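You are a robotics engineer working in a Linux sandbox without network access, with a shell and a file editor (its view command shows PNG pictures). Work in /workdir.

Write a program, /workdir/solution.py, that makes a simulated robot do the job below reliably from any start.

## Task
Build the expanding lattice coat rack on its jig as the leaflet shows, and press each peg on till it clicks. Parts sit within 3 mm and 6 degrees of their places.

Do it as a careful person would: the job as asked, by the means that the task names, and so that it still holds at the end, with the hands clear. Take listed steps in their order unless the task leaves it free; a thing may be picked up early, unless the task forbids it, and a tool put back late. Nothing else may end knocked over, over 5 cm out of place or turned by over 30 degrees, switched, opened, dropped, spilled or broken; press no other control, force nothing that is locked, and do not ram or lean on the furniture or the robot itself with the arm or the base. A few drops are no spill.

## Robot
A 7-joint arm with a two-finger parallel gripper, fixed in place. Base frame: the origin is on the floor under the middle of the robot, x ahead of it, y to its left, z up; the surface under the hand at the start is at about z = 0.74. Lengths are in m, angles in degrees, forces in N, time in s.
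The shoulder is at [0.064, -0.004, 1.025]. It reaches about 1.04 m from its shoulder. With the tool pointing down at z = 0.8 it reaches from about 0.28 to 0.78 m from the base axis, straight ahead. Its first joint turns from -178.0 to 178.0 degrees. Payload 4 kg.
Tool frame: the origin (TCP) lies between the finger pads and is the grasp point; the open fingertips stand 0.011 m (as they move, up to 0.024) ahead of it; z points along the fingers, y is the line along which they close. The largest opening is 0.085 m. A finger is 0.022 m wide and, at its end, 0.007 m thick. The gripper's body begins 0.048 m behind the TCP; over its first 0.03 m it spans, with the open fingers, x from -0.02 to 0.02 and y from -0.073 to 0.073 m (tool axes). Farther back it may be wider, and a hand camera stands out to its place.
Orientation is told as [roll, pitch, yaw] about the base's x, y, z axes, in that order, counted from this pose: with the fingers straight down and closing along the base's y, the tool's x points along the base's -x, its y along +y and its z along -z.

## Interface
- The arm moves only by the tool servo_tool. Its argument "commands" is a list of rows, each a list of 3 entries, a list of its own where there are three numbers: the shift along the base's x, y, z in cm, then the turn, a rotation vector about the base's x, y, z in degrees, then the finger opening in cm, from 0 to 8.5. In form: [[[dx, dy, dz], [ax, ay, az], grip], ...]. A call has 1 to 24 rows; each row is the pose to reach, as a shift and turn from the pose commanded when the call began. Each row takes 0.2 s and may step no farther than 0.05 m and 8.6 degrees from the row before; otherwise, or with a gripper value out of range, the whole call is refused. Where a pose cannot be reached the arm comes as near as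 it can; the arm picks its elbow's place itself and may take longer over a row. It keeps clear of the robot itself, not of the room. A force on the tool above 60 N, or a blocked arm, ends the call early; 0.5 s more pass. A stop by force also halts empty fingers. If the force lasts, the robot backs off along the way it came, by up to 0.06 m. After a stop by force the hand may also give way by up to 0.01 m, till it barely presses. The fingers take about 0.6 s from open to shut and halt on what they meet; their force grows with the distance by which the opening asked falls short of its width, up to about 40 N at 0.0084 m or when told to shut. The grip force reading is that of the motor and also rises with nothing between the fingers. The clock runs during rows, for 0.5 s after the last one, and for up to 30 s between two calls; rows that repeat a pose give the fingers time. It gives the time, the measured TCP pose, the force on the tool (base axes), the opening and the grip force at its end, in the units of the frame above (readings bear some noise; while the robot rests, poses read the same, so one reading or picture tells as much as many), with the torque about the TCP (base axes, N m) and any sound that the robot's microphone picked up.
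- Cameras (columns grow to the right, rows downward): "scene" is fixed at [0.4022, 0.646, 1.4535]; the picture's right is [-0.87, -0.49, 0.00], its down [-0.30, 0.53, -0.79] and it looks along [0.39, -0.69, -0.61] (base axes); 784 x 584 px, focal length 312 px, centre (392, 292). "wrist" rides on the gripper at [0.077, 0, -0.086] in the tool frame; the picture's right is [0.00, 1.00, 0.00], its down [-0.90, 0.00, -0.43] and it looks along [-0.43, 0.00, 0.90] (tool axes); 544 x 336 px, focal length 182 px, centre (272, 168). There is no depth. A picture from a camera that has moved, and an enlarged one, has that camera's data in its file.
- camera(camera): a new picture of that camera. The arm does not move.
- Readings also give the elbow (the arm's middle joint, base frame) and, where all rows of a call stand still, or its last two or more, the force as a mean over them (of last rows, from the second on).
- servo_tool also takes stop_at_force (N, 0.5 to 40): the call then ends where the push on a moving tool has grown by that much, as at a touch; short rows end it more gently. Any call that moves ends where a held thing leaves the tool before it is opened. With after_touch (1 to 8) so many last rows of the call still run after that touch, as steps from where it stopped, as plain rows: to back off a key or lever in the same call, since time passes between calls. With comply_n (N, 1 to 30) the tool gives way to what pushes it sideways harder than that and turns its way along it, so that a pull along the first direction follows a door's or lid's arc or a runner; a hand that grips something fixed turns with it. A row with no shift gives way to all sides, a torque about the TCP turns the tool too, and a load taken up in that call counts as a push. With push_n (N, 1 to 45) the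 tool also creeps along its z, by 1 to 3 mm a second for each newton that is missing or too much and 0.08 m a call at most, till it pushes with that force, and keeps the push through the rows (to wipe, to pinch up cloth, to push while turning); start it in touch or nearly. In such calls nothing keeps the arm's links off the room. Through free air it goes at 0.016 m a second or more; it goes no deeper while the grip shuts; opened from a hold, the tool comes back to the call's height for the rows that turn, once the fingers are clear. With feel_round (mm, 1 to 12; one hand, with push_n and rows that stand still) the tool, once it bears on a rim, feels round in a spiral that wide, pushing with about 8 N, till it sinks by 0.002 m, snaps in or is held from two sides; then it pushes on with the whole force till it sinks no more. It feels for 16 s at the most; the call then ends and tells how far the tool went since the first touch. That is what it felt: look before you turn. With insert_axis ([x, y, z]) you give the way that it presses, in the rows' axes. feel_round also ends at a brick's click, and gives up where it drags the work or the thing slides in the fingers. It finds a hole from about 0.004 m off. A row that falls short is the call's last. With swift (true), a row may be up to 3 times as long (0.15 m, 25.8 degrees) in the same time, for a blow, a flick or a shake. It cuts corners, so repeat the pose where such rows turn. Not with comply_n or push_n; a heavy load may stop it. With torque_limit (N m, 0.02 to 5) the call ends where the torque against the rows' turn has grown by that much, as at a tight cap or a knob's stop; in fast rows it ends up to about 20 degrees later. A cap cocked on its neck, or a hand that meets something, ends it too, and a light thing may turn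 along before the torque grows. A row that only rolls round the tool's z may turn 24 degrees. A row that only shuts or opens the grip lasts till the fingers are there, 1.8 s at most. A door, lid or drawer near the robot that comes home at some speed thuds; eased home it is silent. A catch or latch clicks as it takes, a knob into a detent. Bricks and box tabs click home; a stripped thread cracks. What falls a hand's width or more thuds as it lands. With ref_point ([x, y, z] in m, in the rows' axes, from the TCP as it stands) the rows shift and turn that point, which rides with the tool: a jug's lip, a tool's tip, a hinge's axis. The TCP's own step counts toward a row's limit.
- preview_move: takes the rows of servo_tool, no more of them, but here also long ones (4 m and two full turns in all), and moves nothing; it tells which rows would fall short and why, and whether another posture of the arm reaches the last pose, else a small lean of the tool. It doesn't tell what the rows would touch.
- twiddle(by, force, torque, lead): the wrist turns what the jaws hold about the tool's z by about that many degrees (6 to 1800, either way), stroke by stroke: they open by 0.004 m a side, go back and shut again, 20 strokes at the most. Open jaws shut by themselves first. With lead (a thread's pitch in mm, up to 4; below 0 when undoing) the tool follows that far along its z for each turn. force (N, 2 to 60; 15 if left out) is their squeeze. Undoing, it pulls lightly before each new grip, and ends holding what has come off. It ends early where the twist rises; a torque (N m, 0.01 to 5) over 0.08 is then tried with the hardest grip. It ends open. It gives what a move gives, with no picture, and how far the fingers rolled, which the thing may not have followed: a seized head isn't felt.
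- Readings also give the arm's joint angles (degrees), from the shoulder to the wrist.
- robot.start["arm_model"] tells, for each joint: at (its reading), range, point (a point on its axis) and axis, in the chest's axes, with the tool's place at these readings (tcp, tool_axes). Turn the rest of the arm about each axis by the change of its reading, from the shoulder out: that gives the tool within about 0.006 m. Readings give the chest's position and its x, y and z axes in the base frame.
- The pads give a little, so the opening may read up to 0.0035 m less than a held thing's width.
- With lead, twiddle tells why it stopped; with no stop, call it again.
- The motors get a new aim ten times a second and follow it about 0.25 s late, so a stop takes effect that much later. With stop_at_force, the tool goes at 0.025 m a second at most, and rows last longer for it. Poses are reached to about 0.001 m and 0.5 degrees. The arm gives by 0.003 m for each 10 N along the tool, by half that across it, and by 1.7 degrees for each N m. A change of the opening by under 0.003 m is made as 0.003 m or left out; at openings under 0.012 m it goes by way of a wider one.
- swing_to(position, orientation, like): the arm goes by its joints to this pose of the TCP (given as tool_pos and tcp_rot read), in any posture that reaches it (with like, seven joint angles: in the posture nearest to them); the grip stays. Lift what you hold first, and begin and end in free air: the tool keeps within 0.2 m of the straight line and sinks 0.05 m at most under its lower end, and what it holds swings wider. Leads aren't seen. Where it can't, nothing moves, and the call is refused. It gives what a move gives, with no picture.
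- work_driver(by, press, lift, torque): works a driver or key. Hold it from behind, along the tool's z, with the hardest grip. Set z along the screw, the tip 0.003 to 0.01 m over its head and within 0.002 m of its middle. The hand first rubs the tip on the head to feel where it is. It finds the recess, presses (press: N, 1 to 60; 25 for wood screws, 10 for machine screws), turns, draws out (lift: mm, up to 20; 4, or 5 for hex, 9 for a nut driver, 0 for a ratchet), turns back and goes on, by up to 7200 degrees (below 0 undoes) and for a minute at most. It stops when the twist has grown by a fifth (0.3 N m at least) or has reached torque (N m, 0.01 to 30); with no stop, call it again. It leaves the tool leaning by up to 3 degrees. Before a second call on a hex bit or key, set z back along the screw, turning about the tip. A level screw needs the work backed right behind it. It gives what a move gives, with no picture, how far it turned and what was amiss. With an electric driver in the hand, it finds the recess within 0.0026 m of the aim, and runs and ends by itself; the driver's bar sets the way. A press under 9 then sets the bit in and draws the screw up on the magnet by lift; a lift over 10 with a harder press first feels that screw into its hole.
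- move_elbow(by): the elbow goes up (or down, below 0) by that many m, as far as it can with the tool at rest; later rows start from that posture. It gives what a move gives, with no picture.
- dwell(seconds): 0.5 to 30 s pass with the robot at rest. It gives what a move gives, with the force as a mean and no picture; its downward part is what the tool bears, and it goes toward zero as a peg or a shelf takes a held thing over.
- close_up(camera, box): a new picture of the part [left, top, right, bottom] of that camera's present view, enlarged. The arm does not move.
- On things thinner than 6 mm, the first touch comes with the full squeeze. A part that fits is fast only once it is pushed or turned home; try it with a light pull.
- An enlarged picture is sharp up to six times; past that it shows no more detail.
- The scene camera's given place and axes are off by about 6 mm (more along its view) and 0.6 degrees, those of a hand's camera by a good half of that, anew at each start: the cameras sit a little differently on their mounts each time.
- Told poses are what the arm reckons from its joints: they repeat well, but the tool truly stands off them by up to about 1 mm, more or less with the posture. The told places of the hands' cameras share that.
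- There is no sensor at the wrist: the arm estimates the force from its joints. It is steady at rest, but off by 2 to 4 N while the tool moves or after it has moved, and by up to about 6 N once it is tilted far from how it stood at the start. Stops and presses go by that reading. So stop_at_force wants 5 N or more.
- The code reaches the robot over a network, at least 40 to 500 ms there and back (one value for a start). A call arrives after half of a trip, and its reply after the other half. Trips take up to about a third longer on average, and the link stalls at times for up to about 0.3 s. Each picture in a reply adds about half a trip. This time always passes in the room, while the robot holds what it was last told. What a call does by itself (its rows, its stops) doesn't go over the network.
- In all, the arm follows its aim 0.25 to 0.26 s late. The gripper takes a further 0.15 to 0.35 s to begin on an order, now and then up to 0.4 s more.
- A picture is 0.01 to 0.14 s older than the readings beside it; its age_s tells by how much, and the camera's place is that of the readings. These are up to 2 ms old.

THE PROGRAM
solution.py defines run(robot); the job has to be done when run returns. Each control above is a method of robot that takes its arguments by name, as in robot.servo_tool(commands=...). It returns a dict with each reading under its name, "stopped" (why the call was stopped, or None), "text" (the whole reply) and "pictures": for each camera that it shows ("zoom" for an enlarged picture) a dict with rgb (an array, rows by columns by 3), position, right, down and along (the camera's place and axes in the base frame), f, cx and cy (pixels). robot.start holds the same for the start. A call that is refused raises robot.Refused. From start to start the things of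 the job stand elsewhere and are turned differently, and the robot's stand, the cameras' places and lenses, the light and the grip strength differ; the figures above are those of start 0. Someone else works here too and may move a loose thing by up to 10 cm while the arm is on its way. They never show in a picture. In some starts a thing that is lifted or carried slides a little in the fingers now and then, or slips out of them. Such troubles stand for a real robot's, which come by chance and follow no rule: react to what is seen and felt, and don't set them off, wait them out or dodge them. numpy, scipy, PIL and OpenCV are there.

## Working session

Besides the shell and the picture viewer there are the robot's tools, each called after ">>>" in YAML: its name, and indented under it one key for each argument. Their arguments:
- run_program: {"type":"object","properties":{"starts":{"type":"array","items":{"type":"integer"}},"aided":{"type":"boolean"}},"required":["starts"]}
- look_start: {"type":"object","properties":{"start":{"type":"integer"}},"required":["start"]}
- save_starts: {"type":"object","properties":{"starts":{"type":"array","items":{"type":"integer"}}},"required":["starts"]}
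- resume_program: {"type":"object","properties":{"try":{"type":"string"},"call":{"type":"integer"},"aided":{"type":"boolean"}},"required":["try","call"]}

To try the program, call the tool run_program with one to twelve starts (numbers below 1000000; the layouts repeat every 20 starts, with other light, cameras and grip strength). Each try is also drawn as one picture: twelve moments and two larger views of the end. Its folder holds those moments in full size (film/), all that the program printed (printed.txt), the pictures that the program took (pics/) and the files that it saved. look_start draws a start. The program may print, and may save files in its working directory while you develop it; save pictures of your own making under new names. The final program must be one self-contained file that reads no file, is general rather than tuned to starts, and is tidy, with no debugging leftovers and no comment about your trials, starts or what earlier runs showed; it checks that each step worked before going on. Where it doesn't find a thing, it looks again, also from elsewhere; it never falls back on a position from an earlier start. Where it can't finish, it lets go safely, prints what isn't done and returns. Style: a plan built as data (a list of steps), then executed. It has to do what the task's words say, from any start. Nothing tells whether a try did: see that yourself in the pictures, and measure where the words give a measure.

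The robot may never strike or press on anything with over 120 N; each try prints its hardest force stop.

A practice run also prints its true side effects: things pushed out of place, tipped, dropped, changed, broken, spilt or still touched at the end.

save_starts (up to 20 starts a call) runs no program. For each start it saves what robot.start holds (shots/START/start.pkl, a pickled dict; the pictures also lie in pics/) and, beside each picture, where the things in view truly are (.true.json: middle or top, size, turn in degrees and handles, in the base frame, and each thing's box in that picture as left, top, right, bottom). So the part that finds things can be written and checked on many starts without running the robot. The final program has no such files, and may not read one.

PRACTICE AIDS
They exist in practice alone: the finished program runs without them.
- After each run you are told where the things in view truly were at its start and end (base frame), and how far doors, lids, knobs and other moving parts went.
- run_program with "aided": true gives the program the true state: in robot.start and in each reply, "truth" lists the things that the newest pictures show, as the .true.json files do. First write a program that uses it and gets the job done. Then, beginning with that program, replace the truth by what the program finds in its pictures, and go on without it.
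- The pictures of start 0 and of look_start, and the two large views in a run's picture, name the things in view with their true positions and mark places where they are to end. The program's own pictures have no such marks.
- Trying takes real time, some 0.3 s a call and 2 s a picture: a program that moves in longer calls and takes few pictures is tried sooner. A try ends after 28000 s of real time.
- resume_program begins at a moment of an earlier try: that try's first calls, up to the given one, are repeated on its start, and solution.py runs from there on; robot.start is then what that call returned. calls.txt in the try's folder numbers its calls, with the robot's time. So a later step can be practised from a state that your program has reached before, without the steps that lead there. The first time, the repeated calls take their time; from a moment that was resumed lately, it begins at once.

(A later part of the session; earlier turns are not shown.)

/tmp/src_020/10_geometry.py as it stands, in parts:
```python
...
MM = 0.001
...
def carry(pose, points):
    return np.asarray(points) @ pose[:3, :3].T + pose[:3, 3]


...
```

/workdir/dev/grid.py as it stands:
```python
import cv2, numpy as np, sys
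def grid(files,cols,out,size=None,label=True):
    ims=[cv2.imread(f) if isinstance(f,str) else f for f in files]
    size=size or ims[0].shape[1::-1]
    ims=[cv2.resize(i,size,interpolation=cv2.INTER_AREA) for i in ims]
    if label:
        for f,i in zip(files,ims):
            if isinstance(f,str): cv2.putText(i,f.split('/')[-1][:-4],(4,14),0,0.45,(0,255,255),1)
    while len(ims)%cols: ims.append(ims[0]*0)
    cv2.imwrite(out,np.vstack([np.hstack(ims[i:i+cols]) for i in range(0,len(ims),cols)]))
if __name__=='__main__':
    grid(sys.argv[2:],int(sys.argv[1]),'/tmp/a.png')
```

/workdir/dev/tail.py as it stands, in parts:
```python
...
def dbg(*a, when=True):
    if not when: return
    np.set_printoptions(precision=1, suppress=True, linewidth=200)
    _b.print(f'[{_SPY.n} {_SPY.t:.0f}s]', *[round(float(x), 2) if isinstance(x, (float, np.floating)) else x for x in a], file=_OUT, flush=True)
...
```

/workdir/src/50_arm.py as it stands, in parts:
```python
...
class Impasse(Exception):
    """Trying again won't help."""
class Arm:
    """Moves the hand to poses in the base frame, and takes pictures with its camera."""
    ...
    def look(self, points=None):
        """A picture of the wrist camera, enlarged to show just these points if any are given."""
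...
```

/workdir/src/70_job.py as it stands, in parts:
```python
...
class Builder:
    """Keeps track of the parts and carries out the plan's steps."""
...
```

```bash
cd /workdir && ls runs | tail -5 && cat runs/021_start31/dbg.txt | head -60; cat runs/021_start31/printed.txt | head; cat dev/build.py; cat /tmp/stop.py
```

```text
020_start27
020_start31
020_start33
020_start35
021_start31
[254 0s] fit the short slat at right - far right 
[260 439s]   located short slat [ 764.7 -461.6  752.2    4.6   -5.5   22.5] 0 0.99 0.99
[260 439s]   grasp [ 778.  -451.2  772.3  163.   -34.5   31. ] held [ -25.     0.     7.2 -161.4  -30.    -0. ] 34.04
[262 443s]   still [-0.2  0.2 -0.  -0.  -0.  -0. ] 0.94
[265 448s]   gripped 0.0 [ 0.2  0.3  0.1  0.1 -0.1 -0.1]
[267 452s] ## Trying to fit the short slat at right - far right: the short slat isn't properly between the fingers.
[267 452s] fit the short slat at right - far right upset
[269 456s]   in place fit the short slat at right - far right [ 0.7  0.4 -1.   0.3 -0.9 -0.4] 0.16 2.36 0.14
[270 456s]   in place fit the short slat at near left - left [ 0.1  0.5 -0.4  0.1 -0.2  0.1] 0.99 0.77 0.98
[271 456s]   in place fit the long slat at near right - middle - far left [ 0.2 -0.9  0.1 -1.5  0.3  0.1] 0.84 1.62 0.99
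[271 456s] fit the short slat at right - far right 
[275 463s]   located short slat [ 759.2 -469.6  757.5   55.1    0.1   21.6] 0 0.44 0.0
[275 463s]   located short slat [ 761.8 -491.8  746.2   -0.     0.1   21.6] 0 0.92 0.98
[275 463s]   drag [ 754.7 -487.2  775.3  180.   -45.   -32.8] [ 685.4 -477.   775.3  180.   -45.   -32.8]
[278 481s]   touched [-0.3  0.1  0.5 -0.   0.1 -0.2] [-1.   1.3  4.2]
[280 486s]   dragged [-3.1  0.2  1.4 -0.  -0.1 -0.2] [-0.3  0.7 -0.2]
[281 488s] fit the short slat at right - far right 
[285 493s]   located short slat [ 725.6 -488.4  745.9   -0.    -0.1   21.6] 0 0.94 0.99
[285 493s]   drag [ 724.7 -486.6  776.7  180.   -30.   -63.9] [ 655.5 -476.3  776.7  180.   -30.   -63.9]
[288 502s]   touched [ 0.1 -0.   0.5  0.1  0.  -0. ] [-1.2  2.1  4.1]
[290 507s]   dragged [-1.6  0.8  2.2  0.1  0.  -0. ] [-0.6  0.5 -0.3]
[291 509s] fit the short slat at right - far right 
[295 515s]   located short slat [ 693.3 -484.7  732.4   80.8  -10.3   23.2] 0 0.55 1.0
[295 515s]   located short slat [ 698.6 -486.   745.7   -0.     0.    21.7] 0 0.92 0.98
[295 515s]   drag [ 696.9 -484.9  776.6  180.   -30.   -34.8] [ 627.7 -474.8  776.6  180.   -30.   -34.8]
[298 534s]   touched [ 0.5 -0.5  0.6  0.1  0.  -0. ] [-2.3  1.2  4.1]
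[300 539s]   dragged [-1.5 -1.1  3.1  0.1  0.1  0.1] [ 1.   1.1 -0.9]
[301 541s] fit the short slat at right - far right 
[305 546s]   located short slat [ 663.3 -482.9  746.1   -0.    -0.1   21.8] 0 0.96 0.98
[305 546s]   grasp [ 705.9 -462.9  768.8  172.5  -20.    24.4] held [ -51.9    0.     5.2 -173.   -20.     0. ] 26.05
[308 553s]   still [ 0.1  0.1  0.   0.  -0.  -0. ] 0.77
[311 558s]   gripped 22.4 [-0.  -0.  -0.4 -0.1 -0.2 -0.2]
[316 568s]   as held [-1.1 -0.8  0.3 -0.6  0.9  0.5] 0.98
[316 568s]   in hand [-1.1 -0.8  0.3 -0.6  0.9  0.5] 0.98 22.4
[316 568s]   put down [449.9  22.1 771.2 180.  -20.6  90. ] [450.7 -25.5 747.8   6.5   0.   90.5]
[320 575s] fit the short slat at right - far right 
[324 581s]   located short slat [451.3 -24.6 746.2   0.   -0.2  89.8] 0 1.0 0.98
[324 581s]   grasp [451.3 -24.7 766.  180.   -0.2  89.8] held [  0.    0.   19.7 180.    0.    0. ] 32.0
[326 587s]   still [ 0.2 -0.  -0.  -0.  -0.   0. ] 0.98
[329 592s]   gripped 22.0 [ 0.5 -0.7  0.7  0.1 -0.1  0.1]
[333 598s]   as held [ 0.7  0.3 -0.7  0.1  0.5 -0. ] 0.97
[333 598s]   in hand [ 0.7  0.3 -0.7  0.1  0.5 -0. ] 0.97 22.0
[335 603s]   down [ 0.1  0.3 -0.6  0.   0.3  0.1] [-0.3 -0.2  2.5]
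[338 606s]   in place fit the short slat at right - far right [ 0.  -0.2 -0.4 -0.5  0.8  0.1] 0.85 1.4 0.99
[338 606s] fit the peg at right 
[338 606s] ## Giving up: enough.
[339 610s] ## Not done: fit the peg at right; press the peg at right; fit the peg at far right; press the peg at far right; fit the peg at near right; press the peg at near right; fit the peg at middle; press the peg at middle; fit the peg at far left; press the peg at far left; fit the peg at near left; press the peg at near left; fit the peg at left; press the peg at left.
[267] Trying to fit the short slat at right - far right: the short slat isn't properly between the fingers.
[338] Giving up: enough.
[339] Not done: fit the peg at right; press the peg at right; fit the peg at far right; press the peg at far right; fit the peg at near right; press the peg
"""build.py final | dev [extra.py ...] | resume RUN CALL [extra.py ...]"""
import glob, sys, re, pickle
src=''.join(open(f).read() for f in sorted(glob.glob('/workdir/src/*.py')))
if sys.argv[1]=='final':
    src=re.sub(r'^ *dbg\(.*\n','',src,flags=re.M).rstrip()+'\n'
else:
    extra=sys.argv[2:]
    if sys.argv[1]=='resume':
        d=glob.glob(f'/workdir/runs/*{sys.argv[2]}*')[-1];n=int(sys.argv[3]);extra=sys.argv[4:]
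        snaps=pickle.load(open(d+'/snap.pkl','rb'))
        if n not in snaps: sys.exit(f'snapshots at {list(snaps)}')
        q=[q for k,_,_,q in pickle.load(open(d+'/log.pkl','rb'))[1] if k<=n and 'tool_pos' in q]
        st=dict(snaps[n],n=n,reading={k:q[-1][k] for k in ('tool_pos','tcp_rot','width')} if q else {})
        src+=f'\nimport pickle as _p\n_STATE=_p.loads({pickle.dumps(st)!r})\n'
    src+=''.join(open(f).read() for f in extra)+open('/workdir/dev/tail.py').read()
compile(src,'solution.py','exec')
open('/workdir/solution.py','w').write(src)

_b0 = Builder.fit
def _fit(self, step):
    if step.shape is PEG: raise Impasse('enough')
    return _b0(self, step)
Builder.fit = _fit
```

```bash
cd /workdir && python dev/lg.py calls 021_start31 260 268 2>&1 | cut -c1-260; ls runs/021_start31/pics | head -20; python dev/lg.py pics 021_start31 258 260 262 275
```

```text
260 close_up
261 servo_tool 7 {} [100.8  20.8 -35.4] [0.7746, -0.4436, 0.8055] [16.9, 34.4, -149.3] [-1.3, 1.0, -1.5] 0.0338 0.1  
262 close_up
263 servo_tool 3 {} [  2.3  -5.9 -25.3] [0.7772, -0.4489, 0.7796] [16.8, 34.5, -149.3] [-0.5, 0.5, 0.0] 0.0338 0.0  
264 servo_tool 2 {'stop_at_force': 12} [ 0.7 -1.9 -8. ] [0.7782, -0.4515, 0.7724] [16.9, 34.5, -149.3] [-0.9, 1.5, -0.4] 0.0338 0.0  
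265 servo_tool 2 {} [0. 0. 0.] [0.7783, -0.4513, 0.7724] [17.0, 34.4, -148.9] [-1.3, 0.3, 0.0] 0.0 27.5  
266 servo_tool 2 {} [0. 0. 0.] [0.7783, -0.4513, 0.7724] [17.0, 34.4, -148.9] [-1.2, 0.2, -0.1] 0.0338 0.1  
267 servo_tool 4 {} [-3.   7.7 33.3] [0.7747, -0.4437, 0.8059] [17.0, 34.4, -149.0] [0.4, 0.6, -2.0] 0.0338 0.0  
268 servo_tool 13 {} [-134.7  418.2  176.9] [0.6406, -0.0251, 0.9825] [0.1, 5.0, 180.0] [0.6, -0.3, 1.2] 0.0851 0.2  
290_zoom.json
290_zoom.png
294_zoom.json
294_zoom.png
296_zoom.json
296_zoom.png
298_zoom.json
298_zoom.png
306_zoom.json
306_zoom.png
307_zoom.json
307_zoom.png
308_zoom.json
308_zoom.png
310_zoom.json
310_zoom.png
312_zoom.json
312_zoom.png
321_zoom.json
321_zoom.png
```

View /tmp/a.png

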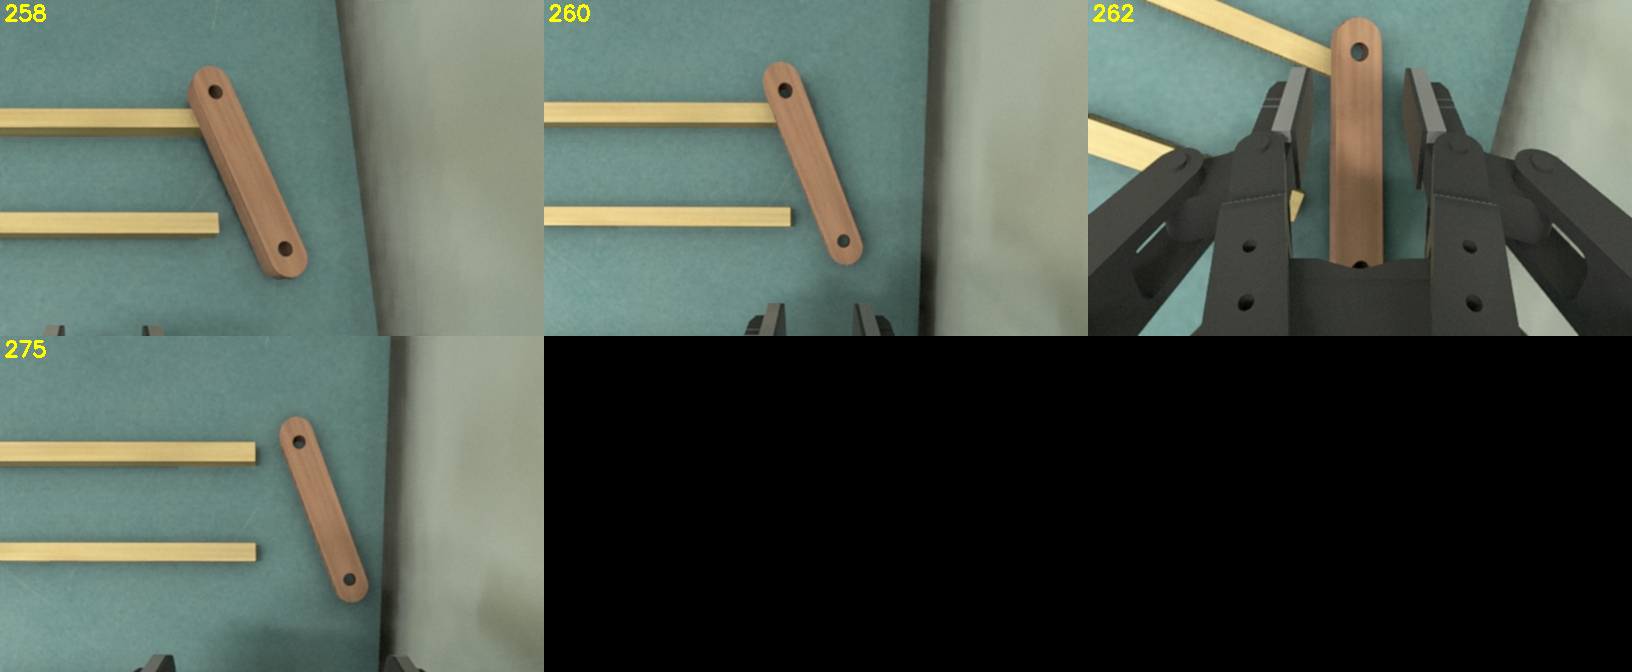

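```bash
cd /workdir && cat > /tmp/exp_close.py <<'E'

_g0 = Arm.grip
def _grip(self, opening):
    if opening == 0 and self.opening > 20 * MM:
        pts = carry(self.pose, np.array(list(product((-60, 60), (-25, 25), (0, 30)))) * MM)
        self.look(pts)
        for w in (28, 24.5, 21, 17.5, 12):
            _g0(self, w * MM)
            dbg('  closing', w, self.width * 1000, self.force)
            self.look(pts)
        _g0(self, 0)
        raise Impasse('enough')
    return _g0(self, opening)
Arm.grip = _grip
Builder.withdraw = lambda self: None
E
python dev/build.py resume 020_start31 254 /tmp/exp_close.py
```

```text
(no output)
```

>>> resume_program:
  try: "020_start31"
  call: 254

```text
start 31: the program ran to its end; ended at 545 s after 63 calls; force stops 0; side effects: rack slat00 is still touched; picture: runs/022_start31/film.png
truly, at the start (base frame, m): pivot pin middle [0.596, 0.237, 0.766], turned -90.0 degrees; pivot pin middle [0.642, 0.237, 0.766], turned -90.0 degrees; pivot pin middle [0.688, 0.237, 0.766], turned -90.0 degrees; pivot pin middle [0.734, 0.237, 0.766], turned -90.0 degrees; pivot pin middle [0.619, 0.193, 0.766], turned -90.0 degrees; pivot pin middle [0.665, 0.193, 0.766], turned -90.0 degrees; pivot pin middle [0.711, 0.193, 0.766], turned -90.0 degrees; short slat middle [0.764, -0.461, 0.751], turned 22.0 degrees; long slat middle [0.686, -0.311, 0.755], turned -4.0 degrees; short slat middle [0.536, -0.431, 0.752], turned 11.0 degrees; short slat middle [0.771, -0.371, 0.755], turned 9.0 degrees; long slat middle [0.685, -0.25, 0.755], turned 0.0 degrees; short slat middle [0.608, -0.362, 0.755], turned -2.0 degrees; coat peg middle [0.596, 0.347, 0.775], turned 0.0 degrees; coat peg middle [0.642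, 0.347, 0.775], turned 0.0 degrees; coat peg middle [0.688, 0.347, 0.775], turned 0.0 degrees
truly, at the end (base frame, m): short slat middle [0.664, -0.485, 0.745], turned 21.0 degrees; long slat middle [0.651, -0.025, 0.77], turned 45.0 degrees; short slat middle [0.616, 0.077, 0.77], turned 45.0 degrees; short slat middle [0.616, -0.127, 0.76], turned -45.0 degrees; long slat middle [0.65, -0.025, 0.76], turned -45.0 degrees; short slat middle [0.684, 0.077, 0.76], turned -45.0 degrees; coat peg middle [0.596, 0.347, 0.775], turned 0.0 degrees; coat peg middle [0.642, 0.347, 0.775], turned 0.0 degrees; coat peg middle [0.688, 0.347, 0.775], turned 0.0 degrees; coat peg middle [0.734, 0.347, 0.775], turned 0.0 degrees; coat peg middle [0.619, 0.303, 0.775], turned 0.0 degrees; coat peg middle [0.665, 0.303, 0.775], turned 0.0 degrees; coat peg middle [0.711, 0.303, 0.775], turned 0.0 degrees
[262] Trying to fit the short slat at right - far right: the short slat has moved.
[317] Giving up: enough.
[317] Not done: fit the short slat at right - far right; fit the peg at right; press the peg at right; fit the peg at far right; press the peg at far right;
```

```bash
cd /workdir && cat runs/022_start31/dbg.txt | cut -c1-200 | head -50; python dev/lg.py pics 022_start31 258 260 262 270
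```

```text
[254 0s] fit the short slat at right - far right 
[260 441s]   located short slat [ 764.4 -461.5  752.2    4.7   -5.4   22.5] 0 0.99 0.99
[260 441s]   grasp [ 777.7 -451.1  772.2  163.   -34.4   30.9] held [ -25.    -0.     7.2 -161.3  -30.     0. ] 34.05
[262 444s]   still [ 0.2 -0.3 -0.  -0.   0.   0. ] 0.25
[262 444s] ## Trying to fit the short slat at right - far right: the short slat has moved.
[262 444s] fit the short slat at right - far right upset
[264 449s]   in place fit the short slat at right - far right [ 0.3  0.2 -1.1  0.  -0.7 -0.3] 0.18 2.09 0.14
[265 449s]   in place fit the short slat at near left - left [-0.   0.9 -0.7  0.2 -0.1  0.2] 0.99 1.28 0.97
[266 449s]   in place fit the long slat at near right - middle - far left [ 0.1 -0.5 -0.3  1.   0.2  0.1] 0.84 0.98 1.0
[266 449s] fit the short slat at right - far right 
[270 456s]   located short slat [ 760.8 -468.9  757.8   55.2   -0.1   21.7] 0 0.41 0.0
[270 456s]   located short slat [ 761.8 -491.7  746.4   -0.     0.3   21.6] 0 0.9 0.98
[270 456s]   drag [ 754.6 -487.1  775.5  180.   -45.   -32.8] [ 685.4 -476.8  775.5  180.   -45.   -32.8]
[273 471s]   touched [ 0.1 -0.   1.1  0.   0.2 -0.2] [-1.7  2.1  3.5]
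[275 476s]   dragged [-2.9 -0.   2.9  0.   0.2 -0.2] [-0.4 -0.1 -1.8]
[276 477s] fit the short slat at right - far right 
[280 482s]   located short slat [ 725.4 -489.4  745.6   -0.    -0.1   21.6] 0 0.92 0.99
[280 482s]   drag [ 724.5 -487.6  776.7  180.   -30.   -64. ] [ 655.3 -477.3  776.7  180.   -30.   -64. ]
[283 491s]   touched [ 0.7  0.2  1.   0.   0.2 -0. ] [-1.5  1.6  3.3]
[285 496s]   dragged [-0.3  1.2  3.   0.1  0.2 -0. ] [1.  1.1 0. ]
[286 498s] fit the short slat at right - far right 
[290 503s]   located short slat [ 696.5 -487.5  746.4   -0.     0.    21.7] 0 0.95 0.98
[290 503s]   drag [ 694.9 -486.3  776.9  180.   -30.   -35. ] [ 625.6 -476.2  776.9  180.   -30.   -35. ]
[293 512s]   touched [-0.1  0.1  0.5 -0.   0.1  0.2] [-0.7  1.8  3.2]
[295 517s]   dragged [-2.   0.5  2.6 -0.   0.   0.2] [ 1.1  0.3 -0.3]
[296 519s] fit the short slat at right - far right 
[300 524s]   located short slat [ 664.5 -484.9  745.3   -0.     0.2   21.5] 0 0.95 0.98
[300 524s]   grasp [ 698.2 -468.4  770.6  172.6  -19.7   24. ] held [ -43.5   -0.    10.4 -173.   -20.     0. ] 33.05
[303 530s]   still [ 0.3  0.   0.  -0.   0.   0. ] 0.91
[307 535s]   closing 28 28.1 [-1.5  0.1 -0.2]
[309 538s]   closing 24.5 24.7 [-1.6  0.1 -0.2]
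[311 539s]   closing 21 22.4 [-0.9  0.  -1. ]
[313 542s]   closing 17.5 22.4 [-1.1  0.3 -0.1]
[315 543s]   closing 12 22.4 [-1.1  0.4 -0.1]
[317 545s] ## Giving up: enough.
[317 545s] ## Not done: fit the short slat at right - far right; fit the peg at right; press the peg at right; fit the peg at far right; press the peg at far right; fit the peg at near right; press th
```

View /tmp/a.png

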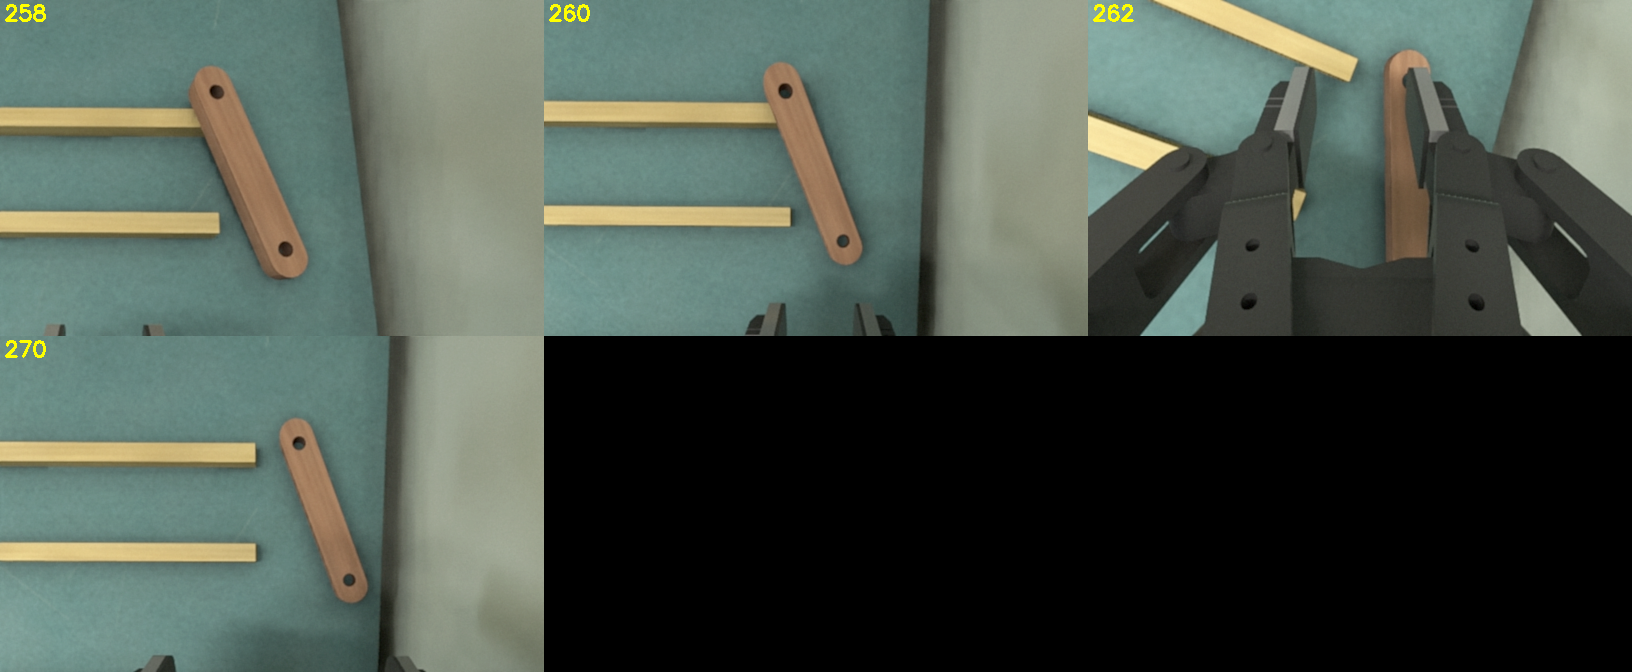

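```bash
cd /workdir
python dev/build.py final && wc -l solution.py && awk 'length>120' solution.py; grep -n "dbg\|show(" solution.py; python -m pyflakes solution.py 2>&1 | head; sed -n 1,290p solution.py
```

```text
1689 solution.py
python3.13: No module named pyflakes
"""Builds the expanding lattice coat rack on its jig: pins, lower slats, upper slats, pegs."""
from collections import Counter, namedtuple
from functools import cache
from itertools import chain, combinations, product

import cv2
import numpy as np
from scipy.optimize import least_squares
from scipy.spatial import cKDTree
from scipy.spatial.transform import Rotation

MM = 0.001
DEG = np.pi / 180
EX, EY, EZ = np.eye(3)


# ---------------------------------------------------------------- poses (4 x 4 matrices)

def frame(position=(0, 0, 0), axes=np.eye(3)):
    pose = np.eye(4)
    pose[:3, :3], pose[:3, 3] = axes, position
    return pose


def spin(vector):
    """Rotation matrix of a rotation vector."""
    return cv2.Rodrigues(np.array(vector, float))[0]


def turn_between(a, b):
    """Rotation vector, in the base's axes, that takes pose a's axes to pose b's."""
    return Rotation.from_matrix(b[:3, :3] @ a[:3, :3].T).as_rotvec()


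def nudged(pose, step):
    """The pose after a shift (step[:3]) and a turn (step[3:]) in its own axes."""
    return pose @ frame(step[:3], spin(step[3:]))


def shifted(pose, shift):
    return frame(pose[:3, 3] + shift, pose[:3, :3])


def at_height(pose, z):
    return shifted(pose, (z - pose[2, 3]) * EZ)


def carry(pose, points):
    return np.asarray(points) @ pose[:3, :3].T + pose[:3, 3]


def inverse(pose):
    return frame(-pose[:3, :3].T @ pose[:3, 3], pose[:3, :3].T)


def unit(vectors):
    return vectors / np.maximum(np.linalg.norm(vectors, axis=-1, keepdims=True), 1e-12)


def span(vectors):
    return np.linalg.norm(vectors, axis=-1)


def heading(vector):
    return np.arctan2(vector[1], vector[0])


def compass(angles):
    return np.stack([np.cos(angles), np.sin(angles), np.zeros_like(angles)], -1)


def between(start, end, pace):
    """Poses on the straight way from start to end, at most pace and 7.5 degrees apart."""
    shift, turn = (end - start)[:3, 3], turn_between(start, end)
    count = int(np.ceil(max(span(shift) / pace, span(turn) / (7.5 * DEG), 1e-6)))
    return [frame(start[:3, 3] + share * shift, spin(share * turn) @ start[:3, :3])
            for share in np.arange(1, count + 1) / count]


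def hand_pose(position, yaw=0.0, pitch=0.0, roll=0.0):
    """Fingers down with the camera on the side that yaw names; pitch leans the tips that way."""
    axes = spin(yaw * EZ) @ spin(roll * EX) @ spin(-pitch * EY) @ np.diag([1.0, -1.0, -1.0])
    return frame(position, axes)


# ---------------------------------------------------------------- the kit's shapes
# outline(eye) gives points on the edges that an eye sees, and the edges' directions there;
# holds(points) tells which points lie inside. Both work in the part's own frame.

def unhidden(solid, points, eye, depth=45 * MM):
    """Which points an eye sees past a solid."""
    steps = np.linspace(1 * MM, depth, 30)[:, None, None]
    return ~solid.holds(points + steps * unit(eye - points)).any(0)


class Turned:
    """A turned part that stands on its origin; the profile lists (radius, height) in mm."""

    LAID = spin(90 * DEG * EY)
    MAY_STAND = (True, False)

    def __init__(self, name, profile):
        self.name = self.material = name
        self.radii, self.heights = np.array(profile, float).T * MM
        self.length = self.heights[-1]
        self.centre = self.length / 2 * EZ
        self.half = np.array([self.radii.max(), self.radii.max(), self.length / 2])
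        self.grain = 2.5 * MM

    def radius_at(self, heights):
        rising = self.heights + 1e-7 * np.arange(len(self.heights))
        return np.interp(heights, rising, self.radii, left=0, right=0)

    def holds(self, points):
        return span(points[..., :2]) < self.radius_at(points[..., 2]) - 0.15 * MM

    def skin(self):
        """Points all over the part."""
        ring = compass(np.arange(0, 360, 20) * DEG)
        return np.vstack([self.radius_at(height) * ring + height * EZ
                          for height in np.linspace(0.5 * MM, self.length - 0.1 * MM, 20)])

    def outline(self, eye, gap=1.2 * MM):
        radii, heights = self.radii, self.heights
        normals = unit(np.stack([np.diff(heights), -np.diff(radii)], 1))
        away, bearing = span(eye[:2]), heading(eye)
        levels = normals[:, 0] * radii[:-1] - normals[:, 1] * (eye[2] - heights[:-1])
        points, tangents = [], []
        for k in range(len(normals)):
            if abs(levels[k]) < normals[k, 0] * away:
                rise, flare = heights[k + 1] - heights[k], radii[k + 1] - radii[k]
                count = max(1, round(np.hypot(rise, flare) / gap))
                part = (np.arange(count)[:, None] + 0.5) / count
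                for side in (1, -1):
                    out = compass(bearing + side * np.arccos(levels[k] / (normals[k, 0] * away)))
                    line = flare * out + rise * EZ
                    points.append(radii[k] * out + heights[k] * EZ + part * line)
                    tangents.append(np.tile(unit(line), (count, 1)))
            if k:
                angles = np.linspace(0, 2 * np.pi, round(2 * np.pi * radii[k] / gap), endpoint=False)
                below, above = (normals[j, 0] * away * np.cos(angles) > levels[j] for j in (k - 1, k))
                sharp = normals[k - 1] @ normals[k] < 0.6
                angles = bearing + angles[(below | above) if sharp else (below ^ above)]
                points.append(radii[k] * compass(angles) + heights[k] * EZ)
                tangents.append(compass(angles + np.pi / 2))
        points, tangents = np.vstack(points), np.vstack(tangents)
        seen = unhidden(self, points, eye)
        return points[seen], tangents[seen]


class Slat:
    """A slat about its middle, with x along it and z through its holes."""
    WIDTH, THICKNESS, BORE = 22 * MM, 10 * MM, 9 * MM
    LAID = np.eye(3)
    MAY_STAND = (False,)
    material, centre, grain = "slat", np.zeros(3), 5 * MM

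    def __init__(self, name, length, holes):
        self.name, self.length = name, length * MM
        self.holes = np.outer(holes, EX) * MM
        self.half = np.array([self.length, self.WIDTH, self.THICKNESS]) / 2
        self.straight = (self.length - self.WIDTH) / 2

    def holds(self, points):
        beyond = np.maximum(np.abs(points[..., 0]) - self.straight, 0)
        return ((np.hypot(beyond, points[..., 1]) < self.WIDTH / 2)
                & (np.abs(points[..., 2]) < self.THICKNESS / 2))

    def rim(self, gap):
        """Points round the slat at half its thickness, with their outward normals."""
        along = np.arange(-self.straight + gap / 2, self.straight, gap)
        bends = compass(np.linspace(-90, 90, 19)[1::2] * DEG)
        cores = np.vstack([np.outer(along, EX), np.tile(self.straight * EX, (len(bends), 1))])
        normals = np.vstack([np.tile(EY, (len(along), 1)), bends])
        points = cores + normals * self.WIDTH / 2
        return np.vstack([points, -points]), np.vstack([normals, -normals])

    def outline(self, eye, gap=4 * MM):
        face = np.copysign(self.THICKNESS / 2, eye[2]) * EZ
        rim, normals = self.rim(gap)
        flank = ((eye - rim) * normals).sum(1) > 0
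        angles = np.linspace(0, 2 * np.pi, 20, endpoint=False)
        points = [rim + face, rim[flank] - face]
        points += [hole + face + self.BORE / 2 * compass(angles) for hole in self.holes]
        outward = [normals, normals[flank]] + [compass(angles)] * len(self.holes)
        return np.vstack(points), np.cross(EZ, np.vstack(outward))

    def skin(self):
        """Points all over the slat."""
        rim = self.rim(3 * MM)[0]
        return np.vstack([rim * [1, across, 1] + up * self.THICKNESS / 2 * EZ
                          for across, up in product((1, 0.35), (-1, 0, 1))])


class Socket:
    """The rim of a socket in the jig."""
    RADIUS, DEPTH = 8.4 * MM, 5 * MM
    centre, half = np.zeros(3), np.array([RADIUS, RADIUS, 0])

    def outline(self, eye, gap=None):
        angles = np.linspace(0, 2 * np.pi, 32, endpoint=False)
        return self.RADIUS * compass(angles), compass(angles + np.pi / 2)


PIN = Turned("pin", [(0, 0), (7.1, 0), (7.9, 0.8), (7.9, 5), (4, 5), (4, 36.4), (2.55, 38.6), (0, 38.6)])
PEG = Turned("peg", [(0, 0), (9.85, 0), (9.85, 18.3), (5.95, 26.5), (5.95, 39.1), (11.35, 48.5), (11.35, 52.4),
                     (8.8, 54.8), (5, 56.4), (0, 57)])
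LONG = Slat("long slat", 224, (-96, 0, 96))
SHORT = Slat("short slat", 128, (-48, 48))
SOCKET = Socket()

# The jig's sockets about its middle: x across it (near to far), y along it (right to left).
STEP = 96 * MM / np.sqrt(2)
LATTICE = {"far left": (1, 1), "far right": (1, -1), "left": (0, 2), "middle": (0, 0),
           "right": (0, -2), "near left": (-1, 1), "near right": (-1, -1)}
SOCKETS = {name: np.array([x, y, 0]) * STEP for name, (x, y) in LATTICE.items()}
JIG_HALF = np.array([100 * MM, 168 * MM])
JIG_THICKNESS = 15 * MM
RAIL_HEIGHT, HOLDER_HEIGHT = 10 * MM, 12 * MM
LEAFLET_WIDTH, LEAFLET_SLANT, LEAFLET_LEAN = 436 * MM, 303 * MM, 28.5 * DEG

Part = namedtuple("Part", "shape pose")


def laid(shape, middle, yaw=0.0, pitch=0.0, roll=0.0):
    """The pose of a part whose length points along yaw, rises by pitch and is rolled about itself."""
    axes = spin(yaw * EZ) @ spin(-pitch * EY) @ spin(roll * EX) @ shape.LAID
    return frame(middle - axes @ shape.centre, axes)


def middle_of(part):
    return carry(part.pose, part.shape.centre)


def length_of(part):
    """The direction of a part's length; for a turned part, from its foot to its top."""
    return part.pose[:3, :3] @ part.shape.LAID[0]


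def upright(part):
    return length_of(part)[2] > np.cos(12 * DEG)


def bounds(part, margin=3 * MM):
    """The corners of a box round a part."""
    corners = np.array(list(product((-1, 1), repeat=3)))
    return carry(part.pose, part.shape.centre + corners * (part.shape.half + margin))


# ---------------------------------------------------------------- the hand's shape and reach

MOUNT = frame((0.0766, 0, -0.087), spin(-25.49 * DEG * EY) @ spin(90 * DEG * EZ))
SHOULDER = np.array([0.06, 0.0, 1.025])
UPRIGHT_ELBOW = SHOULDER + 0.42 * EZ
WRIST_BACK, WRIST_REACH, WRIST_NEAREST, WRIST_BERTH = 0.3095, 0.72, 0.33, 0.39
WIDE_OPEN = 85 * MM
PAD_HALF = 11 * MM


def tip_ahead(opening):
    """How far the fingertips stand ahead of the tool's origin."""
    link = 57 * MM
    return 23.4 * MM - link + np.sqrt(link ** 2 - (opening / 2 - 6 * MM) ** 2)


def hand_boxes(opening):
    """The fingers, their links and the palm as boxes (low and high corner) in the tool's frame."""
    inner, tip = opening / 2 / MM, tip_ahead(opening) / MM
    finger = np.array([[(-11, inner, tip - 38), (11, inner + 7.5, tip)],
                       [(-8, inner + 7, tip - 38), (8, inner + 15, tip - 8)],
                       [(-15, inner, -100), (15, inner + 35, tip - 33)],
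                       [(-20, min(inner, 22), -100), (20, 73, tip - 50)]])
    mirrored = np.sort(finger * [1, -1, 1], axis=1)
    return np.concatenate([finger, mirrored, [[(-38, -38, -140), (38, 38, -66)]]]) * MM


def within_reach(pose, margin=0.0):
    """Whether the arm gets there neither stretched out, nor folded up, nor tipping over backward."""
    wrist = carry(pose, -WRIST_BACK * EZ)
    return (WRIST_NEAREST + 4 * margin <= span(wrist - SHOULDER) <= WRIST_REACH - margin
            and span(wrist - UPRIGHT_ELBOW) >= WRIST_BERTH + 4 * margin)


# ---------------------------------------------------------------- pictures and edge fitting

def sample(image, pixels, method=cv2.INTER_LINEAR):
    """The image's values at a two-dimensional array of pixel positions."""
    grid = (pixels - 0.5).astype(np.float32)
    return cv2.remap(image, grid[..., 0], grid[..., 1], method, borderMode=cv2.BORDER_REPLICATE)
```

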